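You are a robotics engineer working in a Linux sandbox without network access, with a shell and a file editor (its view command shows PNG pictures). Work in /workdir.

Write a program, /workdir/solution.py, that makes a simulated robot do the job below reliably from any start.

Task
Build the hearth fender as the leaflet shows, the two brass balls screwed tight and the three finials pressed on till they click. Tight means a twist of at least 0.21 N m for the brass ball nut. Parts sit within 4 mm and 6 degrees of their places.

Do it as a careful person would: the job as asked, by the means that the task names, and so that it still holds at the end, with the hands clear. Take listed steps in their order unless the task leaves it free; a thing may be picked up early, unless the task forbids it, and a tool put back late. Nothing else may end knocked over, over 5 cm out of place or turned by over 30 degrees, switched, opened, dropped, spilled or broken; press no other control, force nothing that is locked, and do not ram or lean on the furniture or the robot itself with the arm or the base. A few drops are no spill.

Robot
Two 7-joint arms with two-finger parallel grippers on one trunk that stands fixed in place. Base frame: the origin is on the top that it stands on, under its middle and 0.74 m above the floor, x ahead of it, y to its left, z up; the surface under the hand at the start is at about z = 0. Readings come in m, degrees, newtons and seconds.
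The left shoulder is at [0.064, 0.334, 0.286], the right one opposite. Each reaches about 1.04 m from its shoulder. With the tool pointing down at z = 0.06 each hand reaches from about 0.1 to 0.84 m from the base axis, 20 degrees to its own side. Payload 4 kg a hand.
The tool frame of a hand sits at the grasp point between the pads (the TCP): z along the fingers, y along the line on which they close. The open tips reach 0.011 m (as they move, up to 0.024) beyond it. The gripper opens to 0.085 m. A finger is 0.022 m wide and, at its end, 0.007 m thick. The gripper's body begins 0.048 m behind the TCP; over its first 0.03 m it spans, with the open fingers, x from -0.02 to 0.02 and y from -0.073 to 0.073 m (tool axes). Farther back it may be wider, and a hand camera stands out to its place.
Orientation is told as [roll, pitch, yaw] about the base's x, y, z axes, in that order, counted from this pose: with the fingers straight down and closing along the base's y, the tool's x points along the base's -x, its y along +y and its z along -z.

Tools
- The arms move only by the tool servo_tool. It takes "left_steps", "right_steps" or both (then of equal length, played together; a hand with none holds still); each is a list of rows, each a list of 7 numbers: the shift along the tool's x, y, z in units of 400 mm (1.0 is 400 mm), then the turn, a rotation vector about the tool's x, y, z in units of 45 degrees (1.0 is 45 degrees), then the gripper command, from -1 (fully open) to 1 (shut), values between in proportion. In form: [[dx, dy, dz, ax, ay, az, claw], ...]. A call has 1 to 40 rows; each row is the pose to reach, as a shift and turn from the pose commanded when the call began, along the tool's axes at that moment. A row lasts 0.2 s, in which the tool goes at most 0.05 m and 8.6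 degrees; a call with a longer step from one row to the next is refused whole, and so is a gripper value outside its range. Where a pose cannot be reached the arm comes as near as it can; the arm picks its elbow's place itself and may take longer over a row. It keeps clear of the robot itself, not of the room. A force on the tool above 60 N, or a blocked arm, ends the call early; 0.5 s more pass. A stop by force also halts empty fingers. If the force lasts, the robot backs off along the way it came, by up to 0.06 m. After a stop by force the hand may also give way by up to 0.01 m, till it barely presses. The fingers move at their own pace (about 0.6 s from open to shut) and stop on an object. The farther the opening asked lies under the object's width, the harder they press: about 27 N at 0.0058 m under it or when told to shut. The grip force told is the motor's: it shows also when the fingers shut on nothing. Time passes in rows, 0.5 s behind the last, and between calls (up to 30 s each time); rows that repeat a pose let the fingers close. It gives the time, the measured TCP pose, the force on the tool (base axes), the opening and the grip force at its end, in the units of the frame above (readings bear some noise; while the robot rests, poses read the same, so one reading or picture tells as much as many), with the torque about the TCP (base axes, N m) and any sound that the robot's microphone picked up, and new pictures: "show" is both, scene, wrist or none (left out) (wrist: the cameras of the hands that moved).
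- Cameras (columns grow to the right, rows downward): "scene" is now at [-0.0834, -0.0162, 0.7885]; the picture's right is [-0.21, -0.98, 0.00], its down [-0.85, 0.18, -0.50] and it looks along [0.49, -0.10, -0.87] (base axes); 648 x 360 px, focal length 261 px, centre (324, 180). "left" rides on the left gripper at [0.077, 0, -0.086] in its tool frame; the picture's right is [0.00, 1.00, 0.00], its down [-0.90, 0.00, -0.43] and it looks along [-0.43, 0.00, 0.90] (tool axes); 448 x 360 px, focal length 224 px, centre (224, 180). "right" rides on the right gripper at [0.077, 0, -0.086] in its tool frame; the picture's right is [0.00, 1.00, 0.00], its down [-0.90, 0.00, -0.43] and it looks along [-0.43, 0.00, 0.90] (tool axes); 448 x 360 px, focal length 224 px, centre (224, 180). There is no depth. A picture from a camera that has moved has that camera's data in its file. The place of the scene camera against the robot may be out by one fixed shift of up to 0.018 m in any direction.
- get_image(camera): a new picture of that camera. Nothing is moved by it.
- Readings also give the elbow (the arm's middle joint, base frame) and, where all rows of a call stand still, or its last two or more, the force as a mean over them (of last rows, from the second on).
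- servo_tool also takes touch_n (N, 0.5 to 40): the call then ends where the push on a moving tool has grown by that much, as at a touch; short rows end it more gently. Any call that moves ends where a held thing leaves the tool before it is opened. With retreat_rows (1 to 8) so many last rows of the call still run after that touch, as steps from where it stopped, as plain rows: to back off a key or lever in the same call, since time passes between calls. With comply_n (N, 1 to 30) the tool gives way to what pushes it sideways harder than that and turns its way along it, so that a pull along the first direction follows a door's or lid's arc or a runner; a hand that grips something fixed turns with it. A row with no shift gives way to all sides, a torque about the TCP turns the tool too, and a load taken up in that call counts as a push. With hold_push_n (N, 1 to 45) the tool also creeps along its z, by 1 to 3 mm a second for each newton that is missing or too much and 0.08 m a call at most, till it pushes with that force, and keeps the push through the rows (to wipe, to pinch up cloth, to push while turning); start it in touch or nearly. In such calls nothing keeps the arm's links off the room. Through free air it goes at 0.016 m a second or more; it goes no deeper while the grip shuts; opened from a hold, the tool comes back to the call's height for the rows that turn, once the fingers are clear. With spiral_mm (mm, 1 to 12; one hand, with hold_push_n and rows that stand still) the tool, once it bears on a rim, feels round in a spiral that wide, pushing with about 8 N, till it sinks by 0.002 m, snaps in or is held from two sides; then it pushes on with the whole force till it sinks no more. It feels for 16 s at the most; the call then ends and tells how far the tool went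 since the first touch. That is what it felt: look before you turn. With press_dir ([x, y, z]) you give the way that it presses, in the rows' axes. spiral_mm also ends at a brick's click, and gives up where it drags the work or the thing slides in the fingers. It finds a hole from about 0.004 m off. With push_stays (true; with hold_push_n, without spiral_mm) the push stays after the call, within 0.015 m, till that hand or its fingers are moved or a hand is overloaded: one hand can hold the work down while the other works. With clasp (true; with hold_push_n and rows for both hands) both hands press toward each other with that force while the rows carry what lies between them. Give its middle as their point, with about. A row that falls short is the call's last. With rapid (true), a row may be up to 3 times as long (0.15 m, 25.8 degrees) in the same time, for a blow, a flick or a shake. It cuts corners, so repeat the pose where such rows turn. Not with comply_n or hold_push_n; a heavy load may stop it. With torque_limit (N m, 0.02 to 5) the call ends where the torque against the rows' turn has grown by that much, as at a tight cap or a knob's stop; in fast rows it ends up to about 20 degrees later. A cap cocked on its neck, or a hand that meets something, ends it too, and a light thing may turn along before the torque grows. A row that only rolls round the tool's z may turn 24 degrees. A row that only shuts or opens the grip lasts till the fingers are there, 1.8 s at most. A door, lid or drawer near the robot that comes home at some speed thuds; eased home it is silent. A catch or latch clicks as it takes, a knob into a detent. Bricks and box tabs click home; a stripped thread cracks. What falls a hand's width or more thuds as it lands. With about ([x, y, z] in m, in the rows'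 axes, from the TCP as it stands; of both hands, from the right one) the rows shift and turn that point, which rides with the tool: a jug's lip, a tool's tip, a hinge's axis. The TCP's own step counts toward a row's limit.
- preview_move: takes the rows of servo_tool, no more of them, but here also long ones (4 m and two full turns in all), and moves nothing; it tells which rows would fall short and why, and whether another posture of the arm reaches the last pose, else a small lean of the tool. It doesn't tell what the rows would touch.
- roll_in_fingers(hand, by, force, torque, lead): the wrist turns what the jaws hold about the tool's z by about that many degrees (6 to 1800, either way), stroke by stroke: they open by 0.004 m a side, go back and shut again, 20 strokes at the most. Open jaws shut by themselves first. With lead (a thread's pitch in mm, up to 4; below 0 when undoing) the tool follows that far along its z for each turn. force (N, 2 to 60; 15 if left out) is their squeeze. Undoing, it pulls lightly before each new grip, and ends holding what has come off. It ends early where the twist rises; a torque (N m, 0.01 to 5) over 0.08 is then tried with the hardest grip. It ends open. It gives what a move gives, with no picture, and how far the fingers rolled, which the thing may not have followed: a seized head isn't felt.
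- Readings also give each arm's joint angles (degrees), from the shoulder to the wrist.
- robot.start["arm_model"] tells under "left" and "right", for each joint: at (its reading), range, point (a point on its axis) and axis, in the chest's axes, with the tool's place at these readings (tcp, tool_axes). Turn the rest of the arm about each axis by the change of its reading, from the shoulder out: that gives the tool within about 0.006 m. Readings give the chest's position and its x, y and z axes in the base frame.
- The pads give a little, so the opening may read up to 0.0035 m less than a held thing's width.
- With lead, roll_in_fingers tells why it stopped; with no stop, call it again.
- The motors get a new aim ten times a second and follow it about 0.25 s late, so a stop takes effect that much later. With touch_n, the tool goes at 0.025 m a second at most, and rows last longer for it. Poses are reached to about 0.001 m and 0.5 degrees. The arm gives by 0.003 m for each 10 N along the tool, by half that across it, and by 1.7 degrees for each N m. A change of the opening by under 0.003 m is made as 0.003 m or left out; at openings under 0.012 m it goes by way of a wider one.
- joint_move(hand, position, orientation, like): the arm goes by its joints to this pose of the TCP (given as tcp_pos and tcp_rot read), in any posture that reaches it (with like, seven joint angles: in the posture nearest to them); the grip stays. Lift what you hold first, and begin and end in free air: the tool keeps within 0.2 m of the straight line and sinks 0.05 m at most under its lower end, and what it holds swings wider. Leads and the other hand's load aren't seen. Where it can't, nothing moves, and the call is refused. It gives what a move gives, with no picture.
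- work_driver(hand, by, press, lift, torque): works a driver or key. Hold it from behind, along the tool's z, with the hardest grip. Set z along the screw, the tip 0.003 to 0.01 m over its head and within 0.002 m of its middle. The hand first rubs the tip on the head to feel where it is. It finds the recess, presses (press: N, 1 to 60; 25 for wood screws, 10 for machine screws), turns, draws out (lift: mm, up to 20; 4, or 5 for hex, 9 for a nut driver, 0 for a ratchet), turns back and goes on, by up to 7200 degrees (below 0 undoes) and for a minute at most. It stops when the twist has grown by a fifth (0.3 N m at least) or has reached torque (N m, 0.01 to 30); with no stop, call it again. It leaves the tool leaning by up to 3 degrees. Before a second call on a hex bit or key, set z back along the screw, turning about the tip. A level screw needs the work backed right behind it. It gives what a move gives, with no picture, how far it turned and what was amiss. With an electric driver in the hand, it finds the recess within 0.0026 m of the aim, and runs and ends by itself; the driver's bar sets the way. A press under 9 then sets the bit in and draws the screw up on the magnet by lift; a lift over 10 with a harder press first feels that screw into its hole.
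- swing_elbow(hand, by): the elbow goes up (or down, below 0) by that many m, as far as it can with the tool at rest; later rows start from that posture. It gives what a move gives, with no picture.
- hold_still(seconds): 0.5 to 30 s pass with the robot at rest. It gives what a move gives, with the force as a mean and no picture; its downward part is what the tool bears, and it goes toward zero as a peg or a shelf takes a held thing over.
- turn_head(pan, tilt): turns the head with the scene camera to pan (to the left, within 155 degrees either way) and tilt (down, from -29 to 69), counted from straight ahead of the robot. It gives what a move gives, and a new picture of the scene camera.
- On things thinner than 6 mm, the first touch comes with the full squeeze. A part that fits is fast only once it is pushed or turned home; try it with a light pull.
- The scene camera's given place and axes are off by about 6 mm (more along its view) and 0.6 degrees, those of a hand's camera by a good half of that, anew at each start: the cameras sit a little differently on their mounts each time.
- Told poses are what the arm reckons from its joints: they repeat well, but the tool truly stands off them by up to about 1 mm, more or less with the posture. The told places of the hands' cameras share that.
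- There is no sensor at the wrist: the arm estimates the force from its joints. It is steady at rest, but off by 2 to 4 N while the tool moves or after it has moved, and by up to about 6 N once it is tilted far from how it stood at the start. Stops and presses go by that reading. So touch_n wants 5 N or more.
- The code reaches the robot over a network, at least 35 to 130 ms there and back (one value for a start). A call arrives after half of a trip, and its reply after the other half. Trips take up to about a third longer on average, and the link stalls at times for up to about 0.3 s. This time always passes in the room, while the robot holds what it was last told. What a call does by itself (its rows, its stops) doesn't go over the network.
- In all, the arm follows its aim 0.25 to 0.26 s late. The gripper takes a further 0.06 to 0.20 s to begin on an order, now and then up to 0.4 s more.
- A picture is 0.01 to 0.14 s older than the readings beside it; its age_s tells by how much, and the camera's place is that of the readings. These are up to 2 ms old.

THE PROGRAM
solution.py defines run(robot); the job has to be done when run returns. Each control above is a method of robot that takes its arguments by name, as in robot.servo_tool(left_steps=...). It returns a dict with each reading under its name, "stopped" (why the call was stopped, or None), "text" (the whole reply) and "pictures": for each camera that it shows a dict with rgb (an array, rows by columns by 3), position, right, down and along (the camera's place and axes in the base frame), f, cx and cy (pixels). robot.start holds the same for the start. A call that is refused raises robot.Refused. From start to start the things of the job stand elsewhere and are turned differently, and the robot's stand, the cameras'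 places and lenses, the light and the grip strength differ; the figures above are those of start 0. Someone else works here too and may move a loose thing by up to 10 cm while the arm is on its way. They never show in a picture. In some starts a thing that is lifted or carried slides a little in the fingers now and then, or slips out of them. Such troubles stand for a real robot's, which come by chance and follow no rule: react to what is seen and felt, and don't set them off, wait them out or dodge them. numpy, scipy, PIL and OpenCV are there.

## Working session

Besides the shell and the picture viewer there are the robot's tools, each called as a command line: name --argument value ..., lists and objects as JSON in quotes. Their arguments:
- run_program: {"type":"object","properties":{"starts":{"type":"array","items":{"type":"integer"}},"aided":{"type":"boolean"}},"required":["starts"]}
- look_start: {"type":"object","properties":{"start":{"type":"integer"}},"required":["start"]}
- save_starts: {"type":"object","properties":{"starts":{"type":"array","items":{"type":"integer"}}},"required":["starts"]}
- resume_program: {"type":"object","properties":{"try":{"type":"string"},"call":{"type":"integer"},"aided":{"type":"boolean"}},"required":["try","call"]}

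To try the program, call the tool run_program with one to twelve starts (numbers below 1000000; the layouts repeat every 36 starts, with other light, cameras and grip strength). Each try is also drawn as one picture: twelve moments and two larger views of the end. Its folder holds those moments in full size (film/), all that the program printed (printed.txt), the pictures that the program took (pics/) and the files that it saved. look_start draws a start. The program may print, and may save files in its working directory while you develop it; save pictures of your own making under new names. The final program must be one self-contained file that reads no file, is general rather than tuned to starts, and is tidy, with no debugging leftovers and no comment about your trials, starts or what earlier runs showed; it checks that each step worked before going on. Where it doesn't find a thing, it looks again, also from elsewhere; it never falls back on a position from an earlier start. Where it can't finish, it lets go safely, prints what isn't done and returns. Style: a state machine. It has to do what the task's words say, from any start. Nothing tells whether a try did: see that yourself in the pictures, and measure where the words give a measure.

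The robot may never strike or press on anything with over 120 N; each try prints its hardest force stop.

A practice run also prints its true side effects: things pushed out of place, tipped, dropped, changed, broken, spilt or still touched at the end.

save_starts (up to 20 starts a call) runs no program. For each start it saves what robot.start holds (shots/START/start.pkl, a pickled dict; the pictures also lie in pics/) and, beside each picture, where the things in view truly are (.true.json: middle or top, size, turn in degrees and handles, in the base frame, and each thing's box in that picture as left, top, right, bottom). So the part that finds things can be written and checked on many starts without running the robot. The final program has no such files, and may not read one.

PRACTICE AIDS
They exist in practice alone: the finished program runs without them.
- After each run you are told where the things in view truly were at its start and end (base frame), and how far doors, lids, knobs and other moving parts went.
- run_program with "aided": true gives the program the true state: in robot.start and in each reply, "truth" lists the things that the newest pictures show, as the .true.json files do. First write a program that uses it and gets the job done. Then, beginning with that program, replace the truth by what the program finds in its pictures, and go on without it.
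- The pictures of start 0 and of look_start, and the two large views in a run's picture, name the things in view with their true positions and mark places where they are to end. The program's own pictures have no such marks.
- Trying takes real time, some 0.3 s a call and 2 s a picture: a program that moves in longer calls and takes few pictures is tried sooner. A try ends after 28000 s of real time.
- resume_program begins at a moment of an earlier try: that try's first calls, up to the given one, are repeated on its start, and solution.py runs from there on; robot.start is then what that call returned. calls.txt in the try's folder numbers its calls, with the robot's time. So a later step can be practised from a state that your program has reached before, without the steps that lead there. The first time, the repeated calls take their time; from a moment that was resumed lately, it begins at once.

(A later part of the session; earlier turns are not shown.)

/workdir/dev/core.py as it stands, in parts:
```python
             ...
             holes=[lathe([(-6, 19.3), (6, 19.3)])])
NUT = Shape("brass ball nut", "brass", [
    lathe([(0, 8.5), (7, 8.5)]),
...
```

View /tmp/a.png

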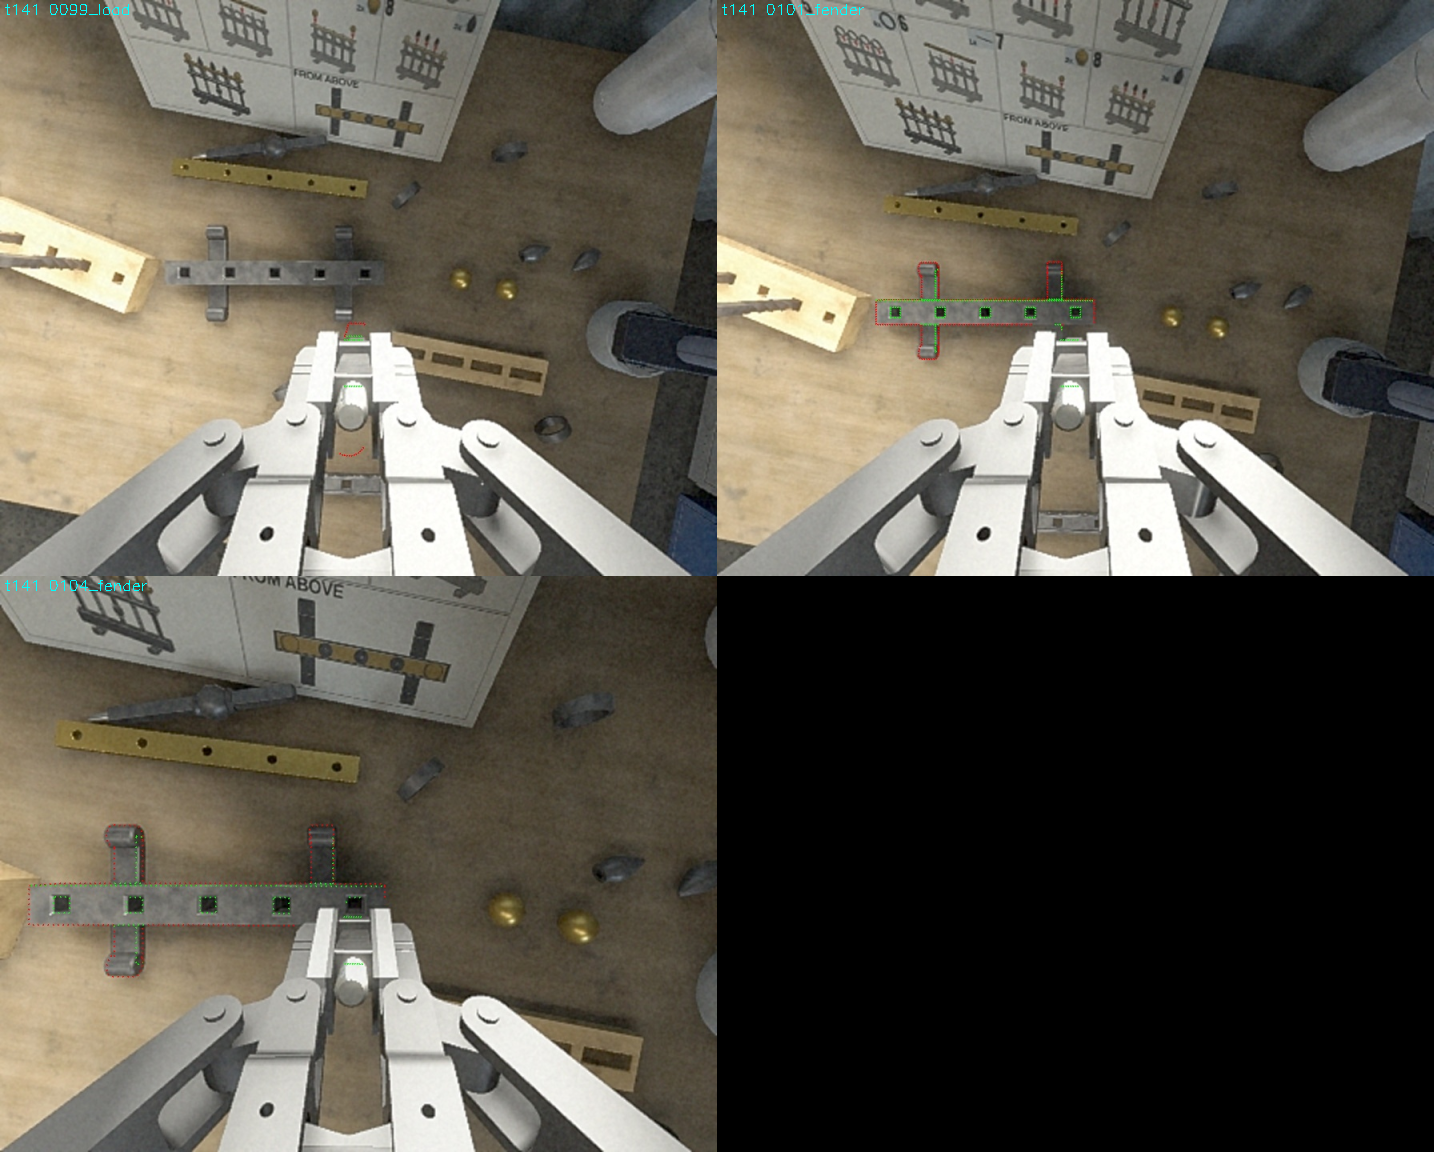

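```bash
cd /workdir && cat src/c2_fitting.py
```

```text
# ----------------------------------------------------------------------------- fitting shapes to pictures

def freedom(x, y, z, roll, pitch, yaw):
    """How far a pose may be off along and about three axes, given in mm and degrees."""
    return np.append(np.array([x, y, z]) * MM, np.radians([roll, pitch, yaw]))


ON_BENCH, ANY_WAY = freedom(20, 20, 0.02, 0.02, 0.02, 20), freedom(20, 20, 15, 15, 15, 20)
IN_HOLE, CAMERA_PLAY = freedom(2, 2, 0.3, 1, 1, 1), freedom(4, 4, 4, 0.5, 0.5, 0.5)
BLUR, SHAPE_ERROR = 0.4, 0.3 * MM      # by so many pixels and so much an outline may be off on all sides


def within(polygon, uv):
    """Which places lie in a convex polygon."""
    sides = np.roll(polygon, -1, 0) - polygon
    offsets = uv[:, None] - polygon
    turns = sides[:, 0] * offsets[..., 1] - sides[:, 1] * offsets[..., 0]
    return (turns >= 0).all(1) | (turns <= 0).all(1)


class Outline:
    """Points on the edges of a thing that a picture should show, with their outward normals in it."""

    def __init__(self, thing, picture, screens, most=350):
        self.thing, self.picture = thing, picture
        shape, ends, inward, owner, on_hull = thing.shape, [], [], [], []
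        openings = []

        def add(points, pairs, sign, index, hull):
            for pair in pairs:
                ends.append(points[list(pair)])
                inward.append((*points.mean(0), sign))
                owner.append(index)
                on_hull.append(hull)

        for index, solid in enumerate(shape.solids):
            points = carry(thing.pose, solid.vertices)
            if picture.local(points)[:, 2].min() > 0.015:
                hull = cv2.convexHull(np.float32(picture.project(points)), returnPoints=False).ravel()
                pairs = list(zip(hull, np.roll(hull, -1)))
                add(points, pairs, 1, index, True)
                taken = {frozenset(pair) for pair in pairs}
                add(points, [pair for pair in solid.creases if frozenset(pair) not in taken], 1, -1, False)
        for solid in shape.holes + shape.pits:
            rims = sorted((carry(thing.pose, face) for face in solid.faces),
                          key=lambda rim: np.linalg.norm(rim.mean(0) - picture.eye))
            if picture.local(np.vstack(rims))[:, 2].min() > 0.015:
                pairs = [(k - 1, k) for k in range(len(rims[0]))]
                add(rims[0], pairs, -1, 0, solid in shape.holes)
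                if solid in shape.holes:
                    add(rims[1], pairs, -1, -2, True)
                    openings.append([picture.project(rim) for rim in rims])
        self.points, self.normals, self.outer = np.zeros((0, 3)), np.zeros((0, 2)), np.zeros(0, bool)
        if ends:
            self.sample(np.array(ends), np.array(inward), np.array(owner), np.array(on_hull), openings, screens, most)

    def sample(self, ends, inward, owner, on_hull, openings, screens, most):
        picture, thing = self.picture, self.thing
        uv, depth = picture.project(ends), picture.local(ends)[..., 2]
        lengths = np.linalg.norm(uv[:, 1] - uv[:, 0], axis=1) + 1e-9
        total = np.cumsum(lengths)
        marks = np.arange(0.3, total[-1], max(1.5, total[-1] / (4 * most)))
        edge = np.searchsorted(total, marks)
        share = (1 - (total[edge] - marks) / lengths[edge])[:, None]
        place = uv[edge, 0] + share * (uv[edge, 1] - uv[edge, 0])
        share = share * depth[edge, :1] / (share * depth[edge, :1] + (1 - share) * depth[edge, 1:])
        points = ends[edge, 0] + share * (ends[edge, 1] - ends[edge, 0])
        normals = unit((uv[edge, 1] - uv[edge, 0])[:, ::-1] * (1, -1))
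        away = np.sum(normals * (place - picture.project(inward[edge, :3])), 1)
        normals *= (np.where(away < 0, -1, 1) * inward[edge, 3])[:, None]
        owner, beyond = owner[edge], place + 1.3 * normals
        through = np.zeros(len(place), bool)
        for near, far in openings:
            through |= within(near, beyond) & within(far, beyond)
        outer = on_hull[edge] & ((lookup(picture.silhouette([thing]), beyond + 0.5 * normals) < 0.5) | through)
        own = Obstacles([thing]).hides(picture.eye, points)
        own[owner.clip(0, None), np.arange(len(owner))] &= owner == -1
        joint = np.array([s.round for s in thing.shape.solids])[owner.clip(0, None)] & (inward[edge, 3] > 0)
        keep = outer | ~(own.any(0) | (owner == -2) | joint)
        wanted = max(1, (keep & outer).sum())
        keep &= picture.shows(place)
        keep[keep] = ~screens.hides(picture.eye, points[keep], MM).any(0)
        self.in_sight = (keep & outer).sum() / wanted
        keep = np.flatnonzero(keep)[::1 + int(keep.sum() / (1.5 * most))]
        self.points, self.normals, self.outer = carry(inverse(thing.pose), points[keep]), normals[keep], outer[keep]
        self.rims = (owner[keep, None] == np.unique(owner[keep])) & self.outer[:, None]

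    def profiles(self, offsets):
        """Along each normal: how strong an edge is there, and whether it parts the thing's tone from another."""
        picture = self.picture
        uv = picture.project(carry(self.thing.pose, self.points))[:, None] + offsets[:, None] * self.normals[:, None]
        step = 0.75 * self.normals[:, None]
        before, after = lookup(picture.colour, uv - step), lookup(picture.colour, uv + step)
        light = (before + after)[..., 0].mean(1, keepdims=True) / 2 + 12
        strength = np.linalg.norm((after - before) * (1, 2, 4), axis=-1) / light * picture.shows(uv)
        inner, outer = (lookup(picture.tones[self.thing.shape.tone], uv + k * step) for k in (-2, 2))
        if self.thing.shape.tone == "iron":
            inner = np.maximum(inner, 0.6 * ramp((after - before)[..., 0] / light, 0.12, 0.3))
        return strength, inner, outer

    def match(self, window):
        """For each point how far along its normal the best edge lies, and that edge's weight."""
        offsets = np.linspace(-2, 2, 17 + 8 * int(window / 3)) * window
        strength, inner, outer = self.profiles(offsets)
        kind = np.where(self.outer[:, None], 0.3 + 0.7 * inner * (1 - outer), 0.3)
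        peak = (strength[:, 1:-1] >= strength[:, :-2]) & (strength[:, 1:-1] >= strength[:, 2:])
        worth = (kind * strength / (strength + 0.15))[:, 1:-1] * peak
        best = (worth * np.exp(-0.5 * (offsets[1:-1] / window) ** 2)).argmax(1)
        rows = np.arange(len(best))
        left, middle, right = (strength[rows, best + k] for k in range(3))
        fine = np.clip(0.5 * (right - left) / (2 * middle - left - right + 1e-9), -0.5, 0.5)
        return offsets[best + 1] + fine * (offsets[1] - offsets[0]), worth[rows, best] ** 1.5

    def slopes(self, frame):
        """How the points move along their normals when the thing shifts and turns in this frame."""
        picture, points = self.picture, carry(self.thing.pose, self.points)
        local = picture.local(points)
        sideways = np.sum(self.normals * local[:, :2], 1) / local[:, 2]
        push = np.column_stack([self.normals, -sideways]) * picture.focal / local[:, 2:]
        push = push @ picture.pose[:3, :3].T @ frame[:3, :3]
        return np.hstack([push, np.cross(carry(inverse(frame), points), push)])


def nudge(step):
    return pose(Rotation.from_rotvec(step[3:]).as_matrix(), step[:3])


def unspun(at, like):
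    """The pose of a round part, turned about its own axis to be as near as can be to another pose."""
    return aimed(at[:3, 2], like[:3, 0] + np.cross(np.cross(like[:3, 2], at[:3, 2]), like[:3, 0]), at[:3, 3])


def adjust(things, pictures, play, slop, others=(), frame=None, cameras=()):
    """Move some things as one body, and the given cameras, till the edges in the pictures agree.

    play is the freedom in the frame; slop is how far off the edges are looked for.
    """
    frame = shift(*np.mean([t.middle for t in things], 0)) if frame is None else frame
    starts, errors = [t.pose for t in things], [c.error for c in cameras]
    screens = [Obstacles([o for o in (*things, *others) if o is not t]) for t in things]
    spread_ = np.concatenate([play] + [CAMERA_PLAY] * len(cameras))
    state, normal = np.zeros(len(spread_)), np.diag(spread_ ** -2.0)
    for stage in (1, 0.5, 0.25, 0):
        outlines = [Outline(t, p, s) for p in pictures for t, s in zip(things, screens)]
        for _ in range(3):
            normal, gradient = np.diag(spread_ ** -2.0), -state / spread_ ** 2
            for outline in (o for o in outlines if len(o.points)):
                picture = outline.picture
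                scale = picture.focal / np.linalg.norm(outline.thing.middle - picture.eye)
                window = max(1.1, stage * slop * scale)
                miss, weight = outline.match(window)
                weight = weight / (1 + (miss / (0.6 * window)) ** 2) / (0.5 + 0.2 * window) ** 2
                slopes = np.hstack([outline.slopes(frame @ shift(*state[:3]))]
                                   + [-outline.slopes(picture.pose) * (c is picture.camera) for c in cameras])
                # Each solid may look a little fatter or thinner than it is; that tells nothing of its distance.
                rims = outline.rims * weight[:, None]
                pulls = slopes.T @ rims / (rims.sum(0) + (BLUR ** 2 + (SHAPE_ERROR * scale) ** 2) ** -1)
                normal += slopes.T @ (weight[:, None] * slopes) - pulls @ rims.T @ slopes
                gradient += slopes.T @ (weight * miss) - pulls @ rims.T @ miss
            state = state + np.linalg.solve(normal, gradient)
            for thing, start in zip(things, starts):
                thing.pose = frame @ nudge(state[:6]) @ inverse(frame) @ start
            for k, (camera, error) in enumerate(zip(cameras, errors)):
                camera.error = error @ nudge(state[6 * k + 6:6 * k + 12])
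            for picture in pictures:
                picture.develop()
    if len(things) == 1 and things[0].shape in ROUND:
        things[0].pose = unspun(things[0].pose, starts[0])


def agreement(thing, pictures, others=()):
    """The share of a thing's outline that the pictures bear out, and how many whole outlines they hold."""
    others = [o for o in others if o is not thing]
    screens, good, seen = Obstacles(others), 0.0, 0.0
    for picture in pictures:
        outline = Outline(thing, picture, screens)
        if outline.outer.sum() < 6:
            continue
        points = carry(thing.pose, outline.points)
        scale = max(1.0, 0.8 * MM * picture.focal / np.linalg.norm(thing.middle - picture.eye))
        strength, inner, outer = outline.profiles(np.linspace(-1, 1, 5) * scale)
        beyond = picture.project(points) + 2 * scale * outline.normals
        alike = [o for o in others if o.shape.tone == thing.shape.tone]
        blind = (lookup(picture.silhouette(alike, 1), beyond) > 0.5) | ~picture.shows(beyond)
        if thing.shape.tone == "iron":
            blind |= lookup(picture.over_bench, beyond) < 0.5
        parted = ramp((inner - outer).max(1), 0.15, 0.55)
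        edged = ramp(strength.max(1), 0.08, 0.2) * inner.max(1)
        weight = np.where(blind, 0.2, 1) * outline.outer * outline.in_sight / outline.outer.sum()
        good += np.sum(weight * np.where(blind, edged, parted))
        seen += weight.sum()
    return good / (seen + 0.02), seen


def support(things, picture, others=()):
    """How well edges in a picture lie under the things' edges, from 0 to 1."""
    outlines = [Outline(t, picture, Obstacles([o for o in (*things, *others) if o is not t])) for t in things]
    matches = [outline.match(1.1) for outline in outlines if len(outline.points)]
    worth = np.concatenate([np.zeros(0)] + [ramp(weight, 0, 0.08) / (1 + miss ** 2) for miss, weight in matches])
    return worth.sum() / (len(worth) + 10)


def telling(thing, picture, others):
    """The pixels whose tone tells whether the thing is there."""
    alike = picture.silhouette([o for o in others if o.shape.tone == thing.shape.tone], 2)
    before = picture.silhouette([o for o in others if o.top > thing.top], 1)
    return picture.clear * (1 - alike) * (1 - before) * (picture.over_bench if thing.shape.tone == "iron" else 1)


def gain(thing, pictures, others):
    """By how many pixels the thing's tone outweighs all others in its silhouette."""
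    return sum(np.vdot(2 * p.tones[thing.shape.tone] - 1, p.silhouette([thing]) * telling(thing, p, others))
               for p in pictures)


def pixel_sums(thing, picture, others):
    """Sums of the thing's tone and of pixels, within its silhouette and in a band around it."""
    tone, usable, body = picture.tones[thing.shape.tone], telling(thing, picture, others), picture.silhouette([thing])
    width = int(9 * MM * picture.focal / np.linalg.norm(thing.middle - picture.eye))
    inner, band = grown(body, -1) * usable, (grown(body, 2 + width) - grown(body, 1)) * usable
    return np.array([np.vdot(tone, inner), inner.sum(), np.vdot(tone, band), band.sum()])


def likeness(thing, pictures, others=()):
    """How far the thing's tone fills its silhouette and keeps out of its surroundings."""
    others = [o for o in others if o is not thing]
    filled, inner, spilt, band = sum(pixel_sums(thing, p, others) for p in pictures) + np.array([0, 10, 0, 10])
    return filled / inner, spilt / band
```

```bash
cd /workdir && grep -n "  move \|SETBACK\|  load\|TRUE side\|  pre " runs/020_start131/log.txt | sed -n '/ball/,$p' | cut -c1-190 | sed 's/brass ball nut/nut/; s/, / /g' | head -70
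```

```text
830:  move nut [0.267 -0.091 0.018] z[-0.0 0.0 1.0] 0.98 left to slot 11 cost 0.5 grip [0.0 0.0 0.033] lean 0 open 0.055
839:  pre nut [0.269 -0.091 0.017] z[-0.0 0.0 1.0] 0.98 support 0.58 like [0.93 0.0] moved [1.6 -0.4 -0.0] [-0.0 -0.0 -0.0] err [1.5 -1.0 -0.5] 
854:  TRUE side nut in tool [-1.8 0.4 0.6] tilt 0 believed 0 gap 0.0283
855:  load mid [0.2 -0.8 0.2] rot [0.0 0.0 -0.0] err [2.0 -1.2 0.4]
878:  move nut [0.189 -0.064 0.018] z[0.0 0.0 1.0] 0.97 left to [0.3 -0.025 0.0] cost 0.6 grip [0.0 0.0 0.033] lean 0 open 0.055
885:  pre nut [0.191 -0.063 0.017] z[-0.0 -0.0 1.0] 0.97 support 0.57 like [0.93 0.0] moved [1.0 0.5 -0.0] [0.0 -0.0 0.0] err [1.5 -0.1 -0.5] 
898:  TRUE side nut in tool [-1.2 -0.4 0.3] tilt 0 believed 0 gap 0.0305
899:  load mid [0.3 0.9 0.3] rot [-0.2 0.0 0.0] err [1.8 0.7 -0.0]
924:  move nut [0.299 -0.026 0.018] z[0.0 0.0 1.0] 0.98 left to [0.314 -0.017 0.009] cost 2.8 grip [-0.007 -0.004 0.031] lean 35 open 0.055
931:  pre nut [0.298 -0.026 0.017] z[0.0 -0.0 1.0] 0.98 support 0.69 like [0.94 0.0] moved [-0.8 -0.3 -0.1] [0.0 0.0 -0.0] err [0.2 -0.4 -0.6] 
945:  TRUE side nut in tool [-0.2 0.1 -0.2] tilt 70 believed 70 gap 0.0307
946:  load mid [1.1 0.5 0.8] rot [-0.1 0.1 0.0] err [1.6 0.4 -0.1]
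970:  move nut [0.293 -0.038 0.016] z[-0.81 -0.47 -0.35] 0.97 left to [0.292 -0.011 0.009] cost 1.6 grip [-0.014 0.0 0.023] lean 35 open 0.055
976:  pre nut [0.292 -0.039 0.016] z[-0.79 -0.51 -0.35] 0.97 support 0.62 like [0.92 0.0] moved [-0.6 -0.8 1.7] [-2.5 0.0 -0.0] err [-0.1 -1.7 1.1] 
990:  TRUE side nut in tool [-0.2 -0.7 3.3] tilt 71 believed 70 gap 0.0295
991:  load mid [0.2 0.7 0.2] rot [-0.0 0.0 -0.1] err [-1.1 -0.8 3.1]
1016:  move nut [0.302 -0.031 0.015] z[0.41 -0.91 0.03] 0.98 right to [0.292 -0.039 0.009] cost 1.0 grip [-0.013 0.0 0.023] lean 14 open 0.055
1025:  pre nut [0.301 -0.032 0.015] z[0.41 -0.91 0.03] 0.98 support 0.66 like [0.92 0.0] moved [0.0 -1.1 0.2] [-0.3 0.0 0.1] err [-0.2 -0.5 1.2] 
1040:  TRUE side nut in tool [-0.0 0.2 1.0] tilt 71 believed 70 gap 0.0305
1041:  load mid [-0.2 0.3 -0.2] rot [0.0 -0.0 0.1] err [-0.1 -0.3 1.2]
1064:  move nut [0.302 -0.022 0.015] z[0.56 0.83 0.01] 0.98 right to [0.286 -0.017 0.009] cost 1.2 grip [-0.013 -0.0 0.02] lean 0 open 0.055
1072:  pre nut [0.302 -0.021 0.015] z[0.57 0.82 0.01] 0.98 support 0.68 like [0.97 0.0] moved [0.0 0.0 0.3] [0.6 -0.0 -0.0] err [0.3 -0.4 1.2] 
1088:  TRUE side nut in tool [0.3 -0.4 1.2] tilt 71 believed 70 gap 0.0305
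1089:  load mid [0.4 0.4 0.4] rot [0.0 0.1 0.1] err [-0.5 -0.6 0.8]
1113:  move nut [0.303 -0.028 0.015] z[0.85 -0.52 0.01] 0.98 right to [0.308 -0.011 0.009] cost 1.2 grip [-0.013 0.0 0.023] lean 14 open 0.055
1121:  pre nut [0.303 -0.028 0.015] z[0.85 -0.52 0.01] 0.98 support 0.61 like [0.95 0.0] moved [0.0 -0.1 0.1] [0.0 -0.0 -0.0] err [0.2 -1.0 1.1] 
1128:!! SETBACK the nut has slipped out
1162:  move nut [0.302 -0.02 0.015] z[0.79 -0.61 0.06] 0.99 right to [0.308 -0.011 0.009] cost 1.0 grip [-0.013 0.0 0.023] lean 12 open 0.055
1169:  pre nut [0.302 -0.02 0.015] z[0.8 -0.59 0.06] 0.99 support 0.64 like [0.96 0.0] moved [0.0 -0.4 0.0] [-1.0 -0.0 0.2] err [-0.1 -0.2 1.0] 
1185:  TRUE side nut in tool [0.1 -0.3 0.3] tilt 74 believed 70 gap 0.0307
1186:  load mid [0.5 0.1 0.5] rot [-0.0 0.0 0.2] err [0.5 0.1 -0.2]
1209:  move nut [0.298 -0.028 0.015] z[-0.46 -0.89 0.01] 0.98 left to [0.292 -0.011 0.009] cost 1.1 grip [-0.013 -0.0 0.023] lean 14 open 0.055
1218:  pre nut [0.299 -0.029 0.015] z[-0.47 -0.88 0.01] 0.98 support 0.7 like [0.95 0.0] moved [0.0 1.2 0.2] [0.4 0.0 0.0] err [1.1 -1.0 1.1] 
1225:!! SETBACK the nut has slipped out
1262:  move bud finial [0.342 -0.102 0.012] z[-0.75 -0.66 0.02] 0.98 left to [0.215 -0.032 0.012] cost 1.6 grip [-0.014 0.0 0.018] lean 1 open 0.048
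1274:  pre bud finial [0.342 -0.102 0.012] z[-0.76 -0.65 0.02] 0.98 support 0.69 like [0.95 0.06] moved [0.0 0.3 0.0] [0.7 -0.0 -0.0] err [1.2 -1.2 0.1] 
1288:  TRUE side bud finial in tool [-0.0 0.1 0.0] tilt 90 believed 89 gap 0.0235
1289:  load mid [0.1 -1.1 0.1] rot [-0.0 0.0 -0.3] err [1.1 0.5 -0.0]
1302:  move nut [0.351 -0.044 0.015] z[-0.62 -0.79 0.05] 0.96 left to [0.334 -0.1 0.009] cost 1.2 grip [-0.013 0.0 0.023] lean 12 open 0.055
1309:  pre nut [0.35 -0.045 0.015] z[-0.61 -0.79 0.05] 0.96 support 0.62 like [0.95 0.0] moved [0.1 0.4 1.0] [-0.3 0.0 0.1] err [0.3 -0.8 1.2] 
1326:  TRUE side nut in tool [-0.1 -0.3 0.8] tilt 73 believed 70 gap 0.0305
1327:  load mid [1.6 0.1 1.2] rot [0.0 0.1 0.1] err [1.7 -0.4 -0.2]
1354:  move nut [0.353 -0.1 0.015] z[1.0 -0.04 0.06] 0.98 right to [0.336 -0.092 0.009] cost 0.9 grip [-0.013 0.0 0.023] lean 11 open 0.055
1368:  pre nut [0.353 -0.101 0.015] z[1.0 -0.01 0.06] 0.98 support 0.6 like [0.96 0.0] moved [0.0 -1.2 0.3] [-2.1 0.0 -0.2] err [1.3 -0.9 1.1] 
1382:  TRUE side nut in tool [-0.1 0.2 1.2] tilt 73 believed 70 gap 0.0307
1383:  load mid [0.6 0.3 0.5] rot [-0.0 0.1 -0.1] err [0.5 -0.5 0.7]
1411:  move nut [0.353 -0.099 0.015] z[0.85 -0.53 -0.06] 0.92 right to [0.334 -0.1 0.009] cost 1.2 grip [-0.013 0.0 0.023] lean 18 open 0.055
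1418:  pre nut [0.354 -0.1 0.015] z[0.83 -0.55 -0.06] 0.92 support 0.63 like [0.92 0.0] moved [-0.1 0.3 1.5] [1.4 -0.0 0.1] err [0.5 -1.2 1.1] 
1432:  TRUE side nut in tool [-1.4 -0.4 1.1] tilt 67 believed 70 gap 0.0305
1433:  load mid [-0.2 0.6 -0.1] rot [-0.0 0.0 -0.1] err [1.1 -1.0 1.3]
1520:  move nut [0.356 -0.1 0.015] z[1.0 -0.03 0.05] 0.98 right to [0.333 -0.014 0.009] cost 1.0 grip [-0.013 0.0 0.023] lean 12 open 0.055
1534:  pre nut [0.356 -0.1 0.015] z[1.0 -0.01 0.05] 0.98 support 0.64 like [0.96 0.0] moved [0.0 -0.9 0.1] [-1.4 -0.0 -0.1] err [1.0 -1.2 1.1] 
1546:!! SETBACK the right arm was stopped on its way: stopped (right hand): the held thing left the tool; the commanded pose is now the measured one
1578:  move nut [0.206 -0.204 0.016] z[0.99 -0.02 -0.16] 0.96 left to [0.342 -0.086 0.009] cost 1.5 grip [-0.013 0.0 0.02] lean 9 open 0.055
1586:  pre nut [0.208 -0.204 0.016] z[0.99 0.01 -0.16] 0.96 support 0.59 like [0.96 0.0] moved [-0.3 -0.8 2.3] [-1.5 -0.0 0.2] err [2.1 -0.1 0.9] 
1600:  TRUE side nut in tool [-2.4 0.3 1.3] tilt 70 believed 70 gap 0.0288
1601:  load mid [0.1 -1.3 0.1] rot [0.0 0.0 0.2] err [2.3 -0.9 2.0]
1624:  move nut [0.344 -0.103 0.015] z[0.32 -0.88 0.34] 0.98 right to [0.334 -0.1 0.009] cost 0.8 grip [-0.013 0.0 0.023] lean 5 open 0.055
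1633:  pre nut [0.343 -0.103 0.015] z[0.32 -0.88 0.34] 0.98 support 0.69 like [0.97 0.0] moved [0.2 -0.9 0.4] [0.0 -0.0 0.1] err [0.5 -0.3 -0.5] 
1647:  TRUE side nut in tool [0.0 -0.1 -0.6] tilt 75 believed 70 gap 0.0307
1648:  load mid [-0.1 -0.4 0.1] rot [0.0 -0.0 -0.1] err [0.2 -0.4 -0.7]
1676:  move nut [0.349 -0.099 0.015] z[0.94 0.02 0.34] 0.94 right to [0.358 -0.114 0.009] cost 0.8 grip [-0.013 0.0 0.023] lean 5 open 0.055
1684:  pre nut [0.35 -0.099 0.015] z[0.94 0.02 0.34] 0.94 support 0.63 like [0.98 0.0] moved [0.1 -0.0 0.1] [-0.0 -0.0 0.4] err [-0.4 -0.8 -0.5] 
1699:  TRUE side nut in tool [0.0 -0.3 -0.6] tilt 75 believed 70 gap 0.0307
1700:  load mid [0.1 -0.1 0.2] rot [-0.0 0.0 0.1] err [-0.2 -0.2 -0.8]
1728:  move nut [0.351 -0.102 0.015] z[-0.48 0.86 0.19] 0.95 right to [0.334 -0.1 0.009] cost 0.8 grip [-0.013 0.0 0.023] lean 4 open 0.055
1734:  pre nut [0.351 -0.101 0.015] z[-0.49 0.85 0.19] 0.95 support 0.7 like [0.98 0.0] moved [0.1 -0.4 0.5] [-0.3 -0.0 -0.1] err [0.7 -1.0 0.1] 
1749:  TRUE side nut in tool [-1.1 -0.1 0.0] tilt 66 believed 70 gap 0.0307
1750:  load mid [-0.0 -0.1 -0.0] rot [0.0 0.0 -0.1] err [-1.1 0.0 -0.1]
1778:  move nut [0.353 -0.101 0.015] z[0.97 0.0 0.24] 0.95 right to [0.35 -0.116 0.009] cost 0.8 grip [-0.013 -0.0 0.023] lean 1 open 0.055
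```

```bash
cd /workdir && cat src/c3_search.py | sed -n 1,260p
```

```text
# ----------------------------------------------------------------------------- searching the bench

CELL = 3 * MM
SURE = 0.55         # the score from which a part counts as found
LEVELS = np.array([4, 12, 22, 34, 43, 56, 76, 100, 128, 160, 190]) * MM


def plan_view(picture, image, corner, size, height, cell=CELL):
    """An image of the picture as it falls on a grid at this height; rows go with y, columns with x."""
    plane = np.column_stack([cell * EX, cell * EY, np.append(corner, height) - picture.eye])
    lens = np.array([[picture.focal, 0, picture.centre[0]], [0, picture.focal, picture.centre[1]], [0, 0, 1]])
    return cv2.warpPerspective(image, lens @ picture.pose[:3, :3].T @ plane, tuple(map(int, size)),
                               flags=cv2.INTER_LINEAR | cv2.WARP_INVERSE_MAP)


def steepness(picture):
    """For each pixel the sine of its ray's dip; zero where the robot is in the way."""
    rows, columns = picture.clear.shape
    uv = np.stack(np.meshgrid(np.arange(columns), np.arange(rows)), -1)
    return np.float32((-unit(picture.rays(uv))[..., 2]).clip(0, None) * picture.clear)


class Bench:
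    """The bench top: a rectangle under the robot that is warmer in hue than the floor and the walls."""
    LENGTH, WIDTH, STEP = 2.075, 0.82, 0.008

    def __init__(self, pictures):
        places, slopes = (np.vstack(rows) for rows in zip(*map(self.edges, pictures)))
        across = max((heading(degrees) for degrees in np.arange(0, 180, 0.4)),
                     key=lambda way: self.borders(places, slopes, way, self.WIDTH)[0])
        self.axes = np.array([np.cross(across, EZ), across])
        sides = self.borders(places, slopes, across, self.WIDTH)[1]
        inside = np.abs(places @ across[:2] - sides.mean()) < self.WIDTH / 2
        ends = self.borders(places[inside], slopes[inside], self.axes[0], self.LENGTH)[1]
        self.low, self.high = np.column_stack([ends, sides])
        frame = aimed(EZ, self.axes[0])
        bounds = np.column_stack([self.low + 0.02, self.high - 0.02]) / MM
        self.top = Thing(Shape("bench", "bench", [box(*bounds, (-20, 0))]), frame)
        wall = Shape("wall with window", None, [box((-1600, 1600), (45, 400), (-700, 1600)),
                                                box((200 - self.LENGTH / 2 / MM, self.LENGTH / 2 / MM - 200),
                                                    (-8, 400), (90, 1600))])
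        self.walls = [Thing(wall, frame @ shift(ends.mean(), side) @ turn(EZ, 180 * (side < 0)))
                      for side in sides if abs(side) > 0.2]

    def edges(self, picture):
        """Places at the bench's height where the hue changes, and toward where it gets warmer."""
        corner, size = np.array([-0.5, -1.8]), (300, 450)
        logs = np.log(cv2.GaussianBlur(np.float32(picture.rgb), (0, 0), 1) + 4)
        warmth, seen = (plan_view(picture, image, corner, size, 0, self.STEP)
                        for image in (logs[..., 0] - logs[..., 2], np.float32(steepness(picture) > 0.38)))
        slopes = np.dstack(np.gradient(cv2.GaussianBlur(warmth, (0, 0), 1))[::-1])
        strength = np.linalg.norm(slopes, axis=-1)
        rows, columns = np.nonzero((grown(seen, -4) > 0.99) & (strength > 0.008))
        return corner + self.STEP * np.column_stack([columns, rows]), (slopes / (strength[..., None] + 0.03))[rows, columns]

    def borders(self, places, slopes, way, span):
        """The best pair of edges across a way, span apart and on both sides of the robot; first its score."""
        count = int(2.2 / self.STEP)
        bins = np.round(places @ way[:2] / self.STEP).astype(int).clip(-count, count) + count
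        weights = slopes @ way[:2] * (unit(slopes) @ way[:2]) ** 6
        profile = ndimage.gaussian_filter1d(np.bincount(bins, weights, 2 * count + 1), 1)
        low, high = np.arange(-count, 0)[:, None], np.arange(1, count + 1)
        scores = np.sqrt(profile[low + count].clip(2, None)) + np.sqrt((-profile[high + count]).clip(2, None))
        scores -= ((high - low) * self.STEP / span - 1) ** 2 / 0.025 ** 2
        row, column = np.unravel_index(scores.argmax(), scores.shape)
        return scores.max(), self.STEP * np.array([low[row, 0], high[column]])

    def contains(self, points, margin=0.0):
        places = points @ self.axes.T
        return ((places > self.low + margin) & (places < self.high - margin)).all(-1)

    def keep_wall_behind(self, leaflet):
        """Till a leaflet shows where the wall is, one is taken to be on each side that is not the robot's."""
        self.walls = [min(self.walls, key=lambda wall: abs(carry(inverse(wall.pose), leaflet.middle)[1]))]


def rested(shape, rotation, rise=0.0):
    """The pose in which a shape, turned so, touches the bench with its middle over the origin."""
    at = rotation @ shift(*-shape.middle)
    return shift(z=rise - carry(at, shape.vertices)[:, 2].min()) @ at


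def rests(shape):
    """The poses in which a shape stays on the bench."""
    tilts = {RING: (90, 0), NUT: (0, 70), FINIAL: (89, 0), POST: (0, 87.3), TWISTED: (0, 90), KNUCKLED: (95.2, 0)}
    return [rested(shape, turn(EY, tilt)) for tilt in tilts.get(shape, [0])]


def nearest_rest(thing):
    """The resting pose that is nearest to a thing's own, and how far its farthest corner is from there."""
    shape, axis, options = thing.shape, thing.pose[:3, 2], []
    for rest in rests(shape):
        tilt = angle(rest[:3, 2], EZ if axis[2] >= 0 or shape not in (RING, BRASS) else -EZ)
        at = (shift(*thing.middle[:2], carry(rest, shape.middle)[2])
              @ turn(np.cross(EZ, axis) + 1e-9 * EX, tilt - angle(axis, EZ)) @ shift(*-thing.middle) @ thing.pose)
        options.append((at, np.linalg.norm(carry(at - thing.pose, shape.vertices), axis=1).max()))
    return min(options, key=lambda option: option[1])


def odd_rests(shape):
    """Poses of a shape that lies on other things, or has fallen."""
    long_ = shape in BARS + RAILS
    lying = turn(EY, 0 if shape in RAILS else 90)
    poses = [rested(shape, turn(EY, tilt) @ lying, rise * MM)
             for tilt in ((0, 14, -14, 30, -30) if long_ else (0, 25, -25)) for rise in (0, 12, 26, 42)]
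    return poses + [rested(shape, turn(EX, roll)) for roll in (90, 180) if shape in RAILS]


def scattered(points, count):
    """So many of the points, spread evenly."""
    chosen, gaps = [], np.full(len(points), np.inf)
    for _ in range(min(count, len(points))):
        chosen.append(gaps.argmax())
        gaps = np.minimum(gaps, np.linalg.norm(points - points[chosen[-1]], axis=1))
    return points[chosen]


def stencil(shape, rest):
    """Points of the search levels that lie in a resting shape, and points close around it."""
    if shape is LEAFLET:
        shape = Shape("foot", None, [box((-210, 210), (0, 193), (0, 8))])
    corners = carry(rest, shape.vertices)
    low, high = corners.min(0), corners.max(0)
    step = max(1.5 * MM, np.sqrt(np.prod((high - low)[:2])) / 50)
    levels = LEVELS[(LEVELS > low[2]) & (LEVELS < high[2])]
    levels = levels if len(levels) else LEVELS[[np.abs(LEVELS - (low[2] + high[2]) / 2).argmin()]]
    grid = np.stack(np.meshgrid(*(np.arange(a - 0.012, b + 0.012, step) for a, b in zip(low[:2], high[:2])), levels), -1)
    grid = grid.reshape(-1, 3)
    depth = shape.distance(carry(inverse(rest), grid))
    return scattered(grid[depth < depth.min().clip(-3 * MM, None) + 1.8 * MM], 150), scattered(grid[np.abs(depth - 6 * MM) < 3 * MM], 150)


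class Field:
    """How much each place over a part of the bench has a tone that no known thing accounts for."""

    def __init__(self, tone, pictures, known, bench, low, high):
        self.corner = np.asarray(low[:2]) - 0.15
        size = ((np.asarray(high[:2]) + 0.15 - self.corner) / CELL).astype(int)
        sums = np.zeros((len(LEVELS), size[1], size[0], 2), np.float32)
        for picture in pictures:
            weight = ramp(steepness(picture), 0.35, 1) ** 2 / np.float32(picture.eye[2]) * picture.over_bench
            weight *= 1 - picture.silhouette([t for t in known if t.shape.tone == tone], 2)
            image = np.dstack([picture.tones[tone] * weight, weight])
            for level, height in enumerate(LEVELS[LEVELS < picture.eye[2] - 0.05]):
                sums[level] += plan_view(picture, image, self.corner, size, height)
        self.values = (sums[..., 0] + 0.08) / (sums[..., 1] + 0.3)
        places = self.corner + CELL * np.stack(np.meshgrid(*map(np.arange, size)), -1)
        self.wanted = ((places > low[:2]) & (places < high[:2])).all(-1)
        self.wanted &= bench.contains(np.dstack([places, 0 * places[..., :1]]))

    def means(self, points, cells, yaws):
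        """For each cell and yaw the tone's mean over the points, turned by that yaw and put on that cell."""
        field = self.values
        turned = np.round(points @ spins(EZ, yaws).transpose(0, 2, 1) / CELL).astype(np.int32)
        levels = np.abs(points[:, 2:] - LEVELS).argmin(1)
        offsets = (levels * field.shape[1] + turned[..., 1]) * field.shape[2] + turned[..., 0]
        return np.stack([field.take(cells[:, None] + row, mode="clip").mean(1) for row in offsets], 1)

    def proposals(self, shape, rest, count):
        """The likeliest poses of a resting shape, each with its score."""
        inside, outside = stencil(shape, rest)
        anchor = inside[np.linalg.norm(inside - inside.mean(0), axis=1).argmin()]
        inside, outside = inside - anchor * (1, 1, 0), outside - anchor * (1, 1, 0)
        radius = np.linalg.norm(inside[:, :2], axis=1).max()
        notch = min(2.5 * CELL / radius, 0.5)
        likely = (self.values[np.abs(LEVELS - anchor[2]).argmin()] > 0.4) & self.wanted
        likely &= ndimage.distance_transform_cdt(likely) * CELL < radius + 0.01
        likely[::2, ::2] = likely[1::2, 1::2] = False
        cells, yaws, width = np.flatnonzero(likely), np.arange(0, 2 * np.pi, notch), likely.shape[1]

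        def scores(points, cells, yaws):
            return (self.means(inside[:points], cells, yaws)
                    - self.means(outside[:points], cells, yaws))

        cells = cells[np.argsort(-scores(14, cells, yaws).max(1))[:1500]]
        table, found = scores(60, cells, yaws), []
        around = (np.arange(-3, 4)[:, None] * width + np.arange(-3, 4)).ravel()
        while len(found) < count and table.size and table.max() > 0.12:
            row, column = np.unravel_index(table.argmax(), table.shape)
            near, fine = cells[row] + around, yaws[column] + np.linspace(-notch, notch, 5)
            close = scores(150, near, fine)
            k, j = np.unravel_index(close.argmax(), close.shape)
            place = self.corner + CELL * np.array([near[k] % width, near[k] // width])
            found.append((close.max(), shift(*place) @ turn(EZ, np.degrees(fine[j])) @ shift(*-anchor[:2]) @ rest))
            gaps = np.hypot(cells % width - cells[row] % width, cells // width - cells[row] // width) * CELL
            table[gaps < max(0.012, 0.35 * radius)] = 0
        return found


def best_views(thing, pictures, count):
    """The pictures that show the most of a thing from nearest."""
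    corners = carry(thing.pose, thing.shape.vertices)
    worth = [p.shows(p.project(corners)).mean() ** 2 / np.linalg.norm(thing.middle - p.eye) for p in pictures]
    return [pictures[k] for k in np.argsort(worth)[::-1][:count] if worth[k] > 0.15]


def overlaps(thing, others):
    """Whether a good part of a thing would lie in another one."""
    core = carry(thing.pose, filling(thing.shape))
    return any(np.mean(o.shape.distance(carry(inverse(o.pose), core)) < MM) > 0.25 for o in others
               if np.linalg.norm(o.middle - thing.middle) < 0.3)


@functools.cache
def filling(shape):
    spheres = shape.spheres[shape.spheres[:, 3] > 0]
    points = (spheres[:, None, :3] + 0.7 * spheres[:, None, 3:] * np.vstack([np.eye(3), -np.eye(3)])).reshape(-1, 3)
    return scattered(points[shape.distance(points) < 0], 40)


def judge(thing, pictures, known):
    """How well the pictures bear a thing out, from 0 to 1. A long part among things of its tone has its edges left."""
    outline, seen = agreement(thing, pictures, known)
    filled, spilt = likeness(thing, pictures, known)
    score = outline * ramp(filled - (1 if thing.shape is LEAFLET else 2) * spilt, -0.4, 0.8)
    if thing.shape in BARS + RAILS and score < 0.7 < filled:
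        edges = np.mean([support([thing], picture, known) for picture in pictures[:3]])
        score = max(score, min(0.7, 2 * edges - 0.7))
    return score * min(1, 0.6 + seen / 2)


def lookalikes(thing):
    """The thing's pose, and those that are easily taken for it."""
    shape, axis = thing.shape, thing.pose[:3, 2]
    if shape is RING or abs(axis[2]) > 0.7 and shape is not LEAFLET:
        return [thing.pose]
    pivot = EZ - axis[2] * axis * (shape in BARS and abs(axis[2]) > 0.12)
    centres = [thing.middle] + [carry(thing.pose, KNUCKLE * EZ)] * (shape is KNUCKLED)
    end_for_end = [shift(*centre) @ turn(pivot, 180) @ shift(*-centre) @ thing.pose for centre in centres]
    behind_a_bar = [thing.pose @ shift(y=0.02)] * (shape is LEAFLET)
    return [thing.pose, *end_for_end, *behind_a_bar]


def gap(thing, others):
    """The free room around a thing."""
    spheres = thing.shape.spheres
    return Obstacles(others).clearance(carry(thing.pose[None], spheres[:, :3]), spheres[:, 3])[0]


def examine(thing, views, known, slop=7 * MM):
    """Fit and score a thing. A part is taken to rest on the bench unless another pose is clearly better."""
    shape, others, ways = thing.shape, [t for t in known if t is not thing], []

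    def fitted(start, play):
        fit = Thing(shape, start)
        adjust([fit], views, play, slop, others)
        fit.score = judge(fit, views, others)
        return fit

    for start in lookalikes(thing) if views else ():
        rest, distance = nearest_rest(Thing(shape, start))
        fits = [fitted(rest, ON_BENCH)] if distance < 12 * MM or shape not in PARTS else []
        if shape in PARTS and (not fits or 0.1 < fits[0].score < 0.93 or distance > MM):
            fits.append(fitted(start, ANY_WAY))
            fits[-1].score -= 0.03 if gap(fits[-1], others) < 6 * MM else 0.15
            rest, distance = nearest_rest(fits[-1])
            if distance < 8 * MM:
                fits.append(fitted(rest, ON_BENCH))
        ways.append(max(fits, key=lambda fit: fit.score))
    ways = [way for way in ways if way.score >= max(w.score for w in ways) - 0.15 * (shape in BARS)]
```

```bash
cd /workdir && cat src/c3_search.py | sed -n 260,423p; grep -n "def orient" -A40 src/*.py | head -5
```

```text
    ways = [way for way in ways if way.score >= max(w.score for w in ways) - 0.15 * (shape in BARS)]
    best = max(ways, key=lambda way: gain(way, views, others)) if len(ways) > 1 else next(iter(ways), None)
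    thing.score, thing.pose = (best.score, best.pose) if best else (0, thing.pose)
    if shape in BARS and thing.score > SURE / 2:
        evidence = kind_evidence(thing, views, others)
        thing.score -= 0.3 * ramp(max(evidence.values()) - evidence[shape], 0, 0.03)
    return thing.score


def discover(shape, count, field, pictures, known, doubt, least):
    """Up to so many things of this shape that are not yet known, the surest first."""
    tried, found = [], []

    def accept(score):
        for thing in sorted(tried, key=lambda t: -t.score):
            if thing.score > score and len(found) < count and not overlaps(thing, known + found):
                found.append(thing)

    for poses in (rests, odd_rests)[:1 + (shape in PARTS)]:
        if len(found) < count:
            proposals = [(contrast - doubt(Thing(shape, at)), Thing(shape, at))
                         for rest in poses(shape) for contrast, at in field.proposals(shape, rest, 2 * count + 6)]
            things = (thing for _, thing in sorted(proposals, key=lambda p: -p[0]) if not overlaps(thing, known + found))
            for thing in itertools.islice(things, 3 * count + 8):
                examine(thing, best_views(thing, pictures, 5), known + found)
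                thing.score -= doubt(thing)
                tried.append(thing)
                accept(0.88)
                if len(found) == count:
                    break
            accept(0.72)
    accept(least)
    return found


@functools.cache
def tumbles(shape):
    """The poses in which a nut or a finial may have come to rest; the first is upright."""
    tilts = range(70, 181, 10) if shape is NUT else (90, 105, 120)
    turns = [turn(EZ, yaw) @ turn(EY, tilt) for tilt in tilts for yaw in range(0, 360, 10)]
    return np.array([rested(shape, rotation) for rotation in (np.eye(4), *turns)])


def blob_misfits(part, poses, picture, others):
    """By how many mm a small part's blob differs in form from its outline in each pose; None if it is not whole."""
    frame = aimed(part.middle - picture.eye, picture.pose[:3, 0], part.middle)
    steps = np.arange(-100, 101) * 0.35 * MM
    plane = np.stack(np.meshgrid(steps, steps, 0), -1)[:, :, 0]
    uv = picture.project(carry(frame, plane))
    usable = picture.clear * (1 - picture.silhouette([o for o in others if o.shape.tone == part.shape.tone], 2))
    blobs = ndimage.label(ndimage.binary_fill_holes(lookup(picture.tones[part.shape.tone] * usable, uv) > 0.5))[0]
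    blob = blobs == blobs[100, 100]
    if (not blobs[100, 100] or lookup(usable, uv[ndimage.binary_dilation(blob, iterations=3)]).min() < 0.5
            or Obstacles(others).hides(picture.eye, carry(frame, plane[blob][::20]), 2 * MM).any()):
        return None
    ways = np.array([heading(degrees) for degrees in range(0, 360, 10)])
    corners = carry(inverse(frame) @ poses, part.shape.vertices)
    corners /= 1 + corners[..., 2:] / np.linalg.norm(part.middle - picture.eye)
    excess = ((corners @ ways.T).max(1) - (plane[blob] @ ways.T).max(0)) / MM
    size_and_place = np.column_stack([np.ones(len(ways)), ways[:, :2]])
    return (excess - excess @ size_and_place @ np.linalg.pinv(size_and_place)).std(1)


def orient(part, views, others):
    """Find how a nut or a finial is tilted, from views of its sides. Tells the score of that pose."""
    shape, lowest = part.shape, carry(part.pose, part.shape.vertices)[:, 2].min()
    poses = shift(*part.middle[:2], lowest * (lowest > 7 * MM)) @ tumbles(shape)
    misfits = [m for m in (blob_misfits(part, poses, view, others) for view in views) if m is not None]
    if len(misfits) > 1:
        part.pose = poses[(np.mean(misfits, 0) * np.where(np.arange(len(poses)), 1, 0.75)).argmin()]
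    elif shape is NUT:
        part.pose = poses[0]
    swing = 0.02 if part.pose[2, 2] > 0.99 else 4 if shape is NUT else 20
    fits = [Thing(shape, start) for start in (lookalikes(part) if shape is FINIAL else [part.pose])]
    for fit in fits:
        adjust([fit], views, freedom(10, 10, 3 if lowest > 7 * MM else 0.1, swing, swing, swing), 7 * MM, others)
        fit.score = judge(fit, views, others)
    best = max(fits, key=lambda fit: fit.score)
    rest, distance = nearest_rest(best)
    part.pose, part.score = rest if distance < 2.5 * MM else best.pose, best.score
    return part.score


def kind_evidence(bar, pictures, others):
    """For each kind of bar, how much better than a twisted one it explains the pictures of this bar."""
    sums = {shape: sum(pixel_sums(Thing(shape, bar.pose), p, others) for p in pictures) for shape in BARS}
    filled, inner, spilt, band = sums[TWISTED] + (0, 10, 0, 10)
    limit = 0.55 * filled / inner + 0.45 * spilt / band
    return {shape: (s[0] - sums[TWISTED][0] - limit * (s[1] - sums[TWISTED][1])) / inner for shape, s in sums.items()}


def kind_of(thing, pictures, others):
    """The thing's shape, unless it is a bar that is clearly of another kind."""
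    evidence = kind_evidence(thing, pictures, others) if thing.shape in BARS else {thing.shape: 0}
    return max(evidence, key=lambda shape: evidence[shape] + 0.02 * (shape is thing.shape))


def side_views(rack, pictures):
    """The best of the pictures in which the bars in the block stand apart."""
    row = Thing(RACK, shift(z=0.09) @ rack.pose)
    pictures = [p for p in pictures if abs(unit(p.eye - row.middle) @ rack.pose[:3, 1]) > 0.25]
    return [p for p in best_views(row, pictures, 4) if p.shows(p.project(row.middle))]


def bars_in_rack(rack, missing, views, known):
    """The missing bars that stand in the holes of the block."""
    bars = [Thing(TWISTED, rack.pose @ shift(x * MM, 0, RACK_FLOOR)) for x in RACK_PLACES]
    evidence, found = {}, []
    for bar in bars:
        others = [t for t in known + bars if t not in (rack, bar)]
        adjust([bar], views, IN_HOLE, 4 * MM, others + [rack], bar.pose)
        bar.score = np.subtract(*likeness(bar, views, others))
        evidence[bar] = kind_evidence(bar, views, others)
    bars = sorted((bar for bar in bars if bar.score > 0.27), key=lambda bar: -bar.score)
    for shape, least in ((KNUCKLED, 0.04), (POST, 0.0), (TWISTED, 0.0)):
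        likely = [bar for bar in bars if bar not in found and evidence[bar][shape] >= least]
        for bar in sorted(likely, key=lambda bar: -evidence[bar][shape])[:missing[shape]]:
            bar.shape = shape
            found.append(bar)
    return found


class Clutter:
    """Points of whatever stands on the bench that no known thing accounts for."""
    HEIGHTS = np.append(np.arange(5, 60, 6), np.arange(68, 170, 14)) * MM

    def __init__(self, pictures=(), known=()):
        corner, size = np.array([-0.2, -1.0]), (470, 640)
        sums = np.zeros((len(self.HEIGHTS), size[1], size[0], 2), np.float32)
        for picture in pictures:
            weight = ramp(steepness(picture), 0.45, 0.6) * picture.over_bench * (1 - picture.silhouette(known, 2))
            bare = np.float32(picture.tones["bench"] > 0.5)
            image = np.dstack([(1 - bare) * weight, grown(bare, -1) * weight])
            for level, height in enumerate(self.HEIGHTS[self.HEIGHTS < picture.eye[2] - 0.04]):
                sums[level] += plan_view(picture, image, corner, size, height)
        taken = (sums[..., 0] > 1.4) & (sums[..., 1] < 0.4 + 0.12 * sums[..., 0])
        labels, count = ndimage.label(taken)
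        standing = np.isin(np.arange(count + 1), labels[0]) & (np.bincount(labels.ravel()) > 12)
        level, row, column = np.nonzero(taken & standing[labels])
        self.keep(np.column_stack([corner + CELL * np.column_stack([column, row]), self.HEIGHTS[level]]))
        self.leave_out(known)

    def keep(self, points):
        self.points, self.tree = points, cKDTree(points)

    def leave_out(self, things):
        stays = np.ones(len(self.points), bool)
        for thing in things:
            near = np.flatnonzero(np.linalg.norm(self.points - thing.middle, axis=1) < 0.3)
            stays[near] &= thing.shape.distance(carry(inverse(thing.pose), self.points[near])) > 4 * MM
        self.keep(self.points[stays])

    def carve(self, pictures):
        """Drop the points through which two of the pictures show the bench."""
        bare = sum(lookup(grown(np.float32(p.tones["bench"] > 0.5) * p.over_bench * p.clear, -1), p.project(self.points))
                   for p in pictures)
        self.keep(self.points[bare < 1.5])

    def clearance(self, centres, radii, most=0.04):
        """For each stack of spheres the free room around it, up to most."""
        radii = np.broadcast_to(radii, centres.shape[:2])
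        low, gaps = centres[..., 2] - radii < self.HEIGHTS[-1] + most, np.full(radii.shape, most)
        gaps[low] = self.tree.query(centres[low], distance_upper_bound=most + radii.max())[0] - radii[low]
        return gaps.min(1).clip(None, most)
src/c3_search.py:323:def orient(part, views, others):
src/c3_search.py-324-    """Find how a nut or a finial is tilted, from views of its sides. Tells the score of that pose."""
src/c3_search.py-325-    shape, lowest = part.shape, carry(part.pose, part.shape.vertices)[:, 2].min()
src/c3_search.py-326-    poses = shift(*part.middle[:2], lowest * (lowest > 7 * MM)) @ tumbles(shape)
src/c3_search.py-327-    misfits = [m for m in (blob_misfits(part, poses, view, others) for view in views) if m is not None]
```

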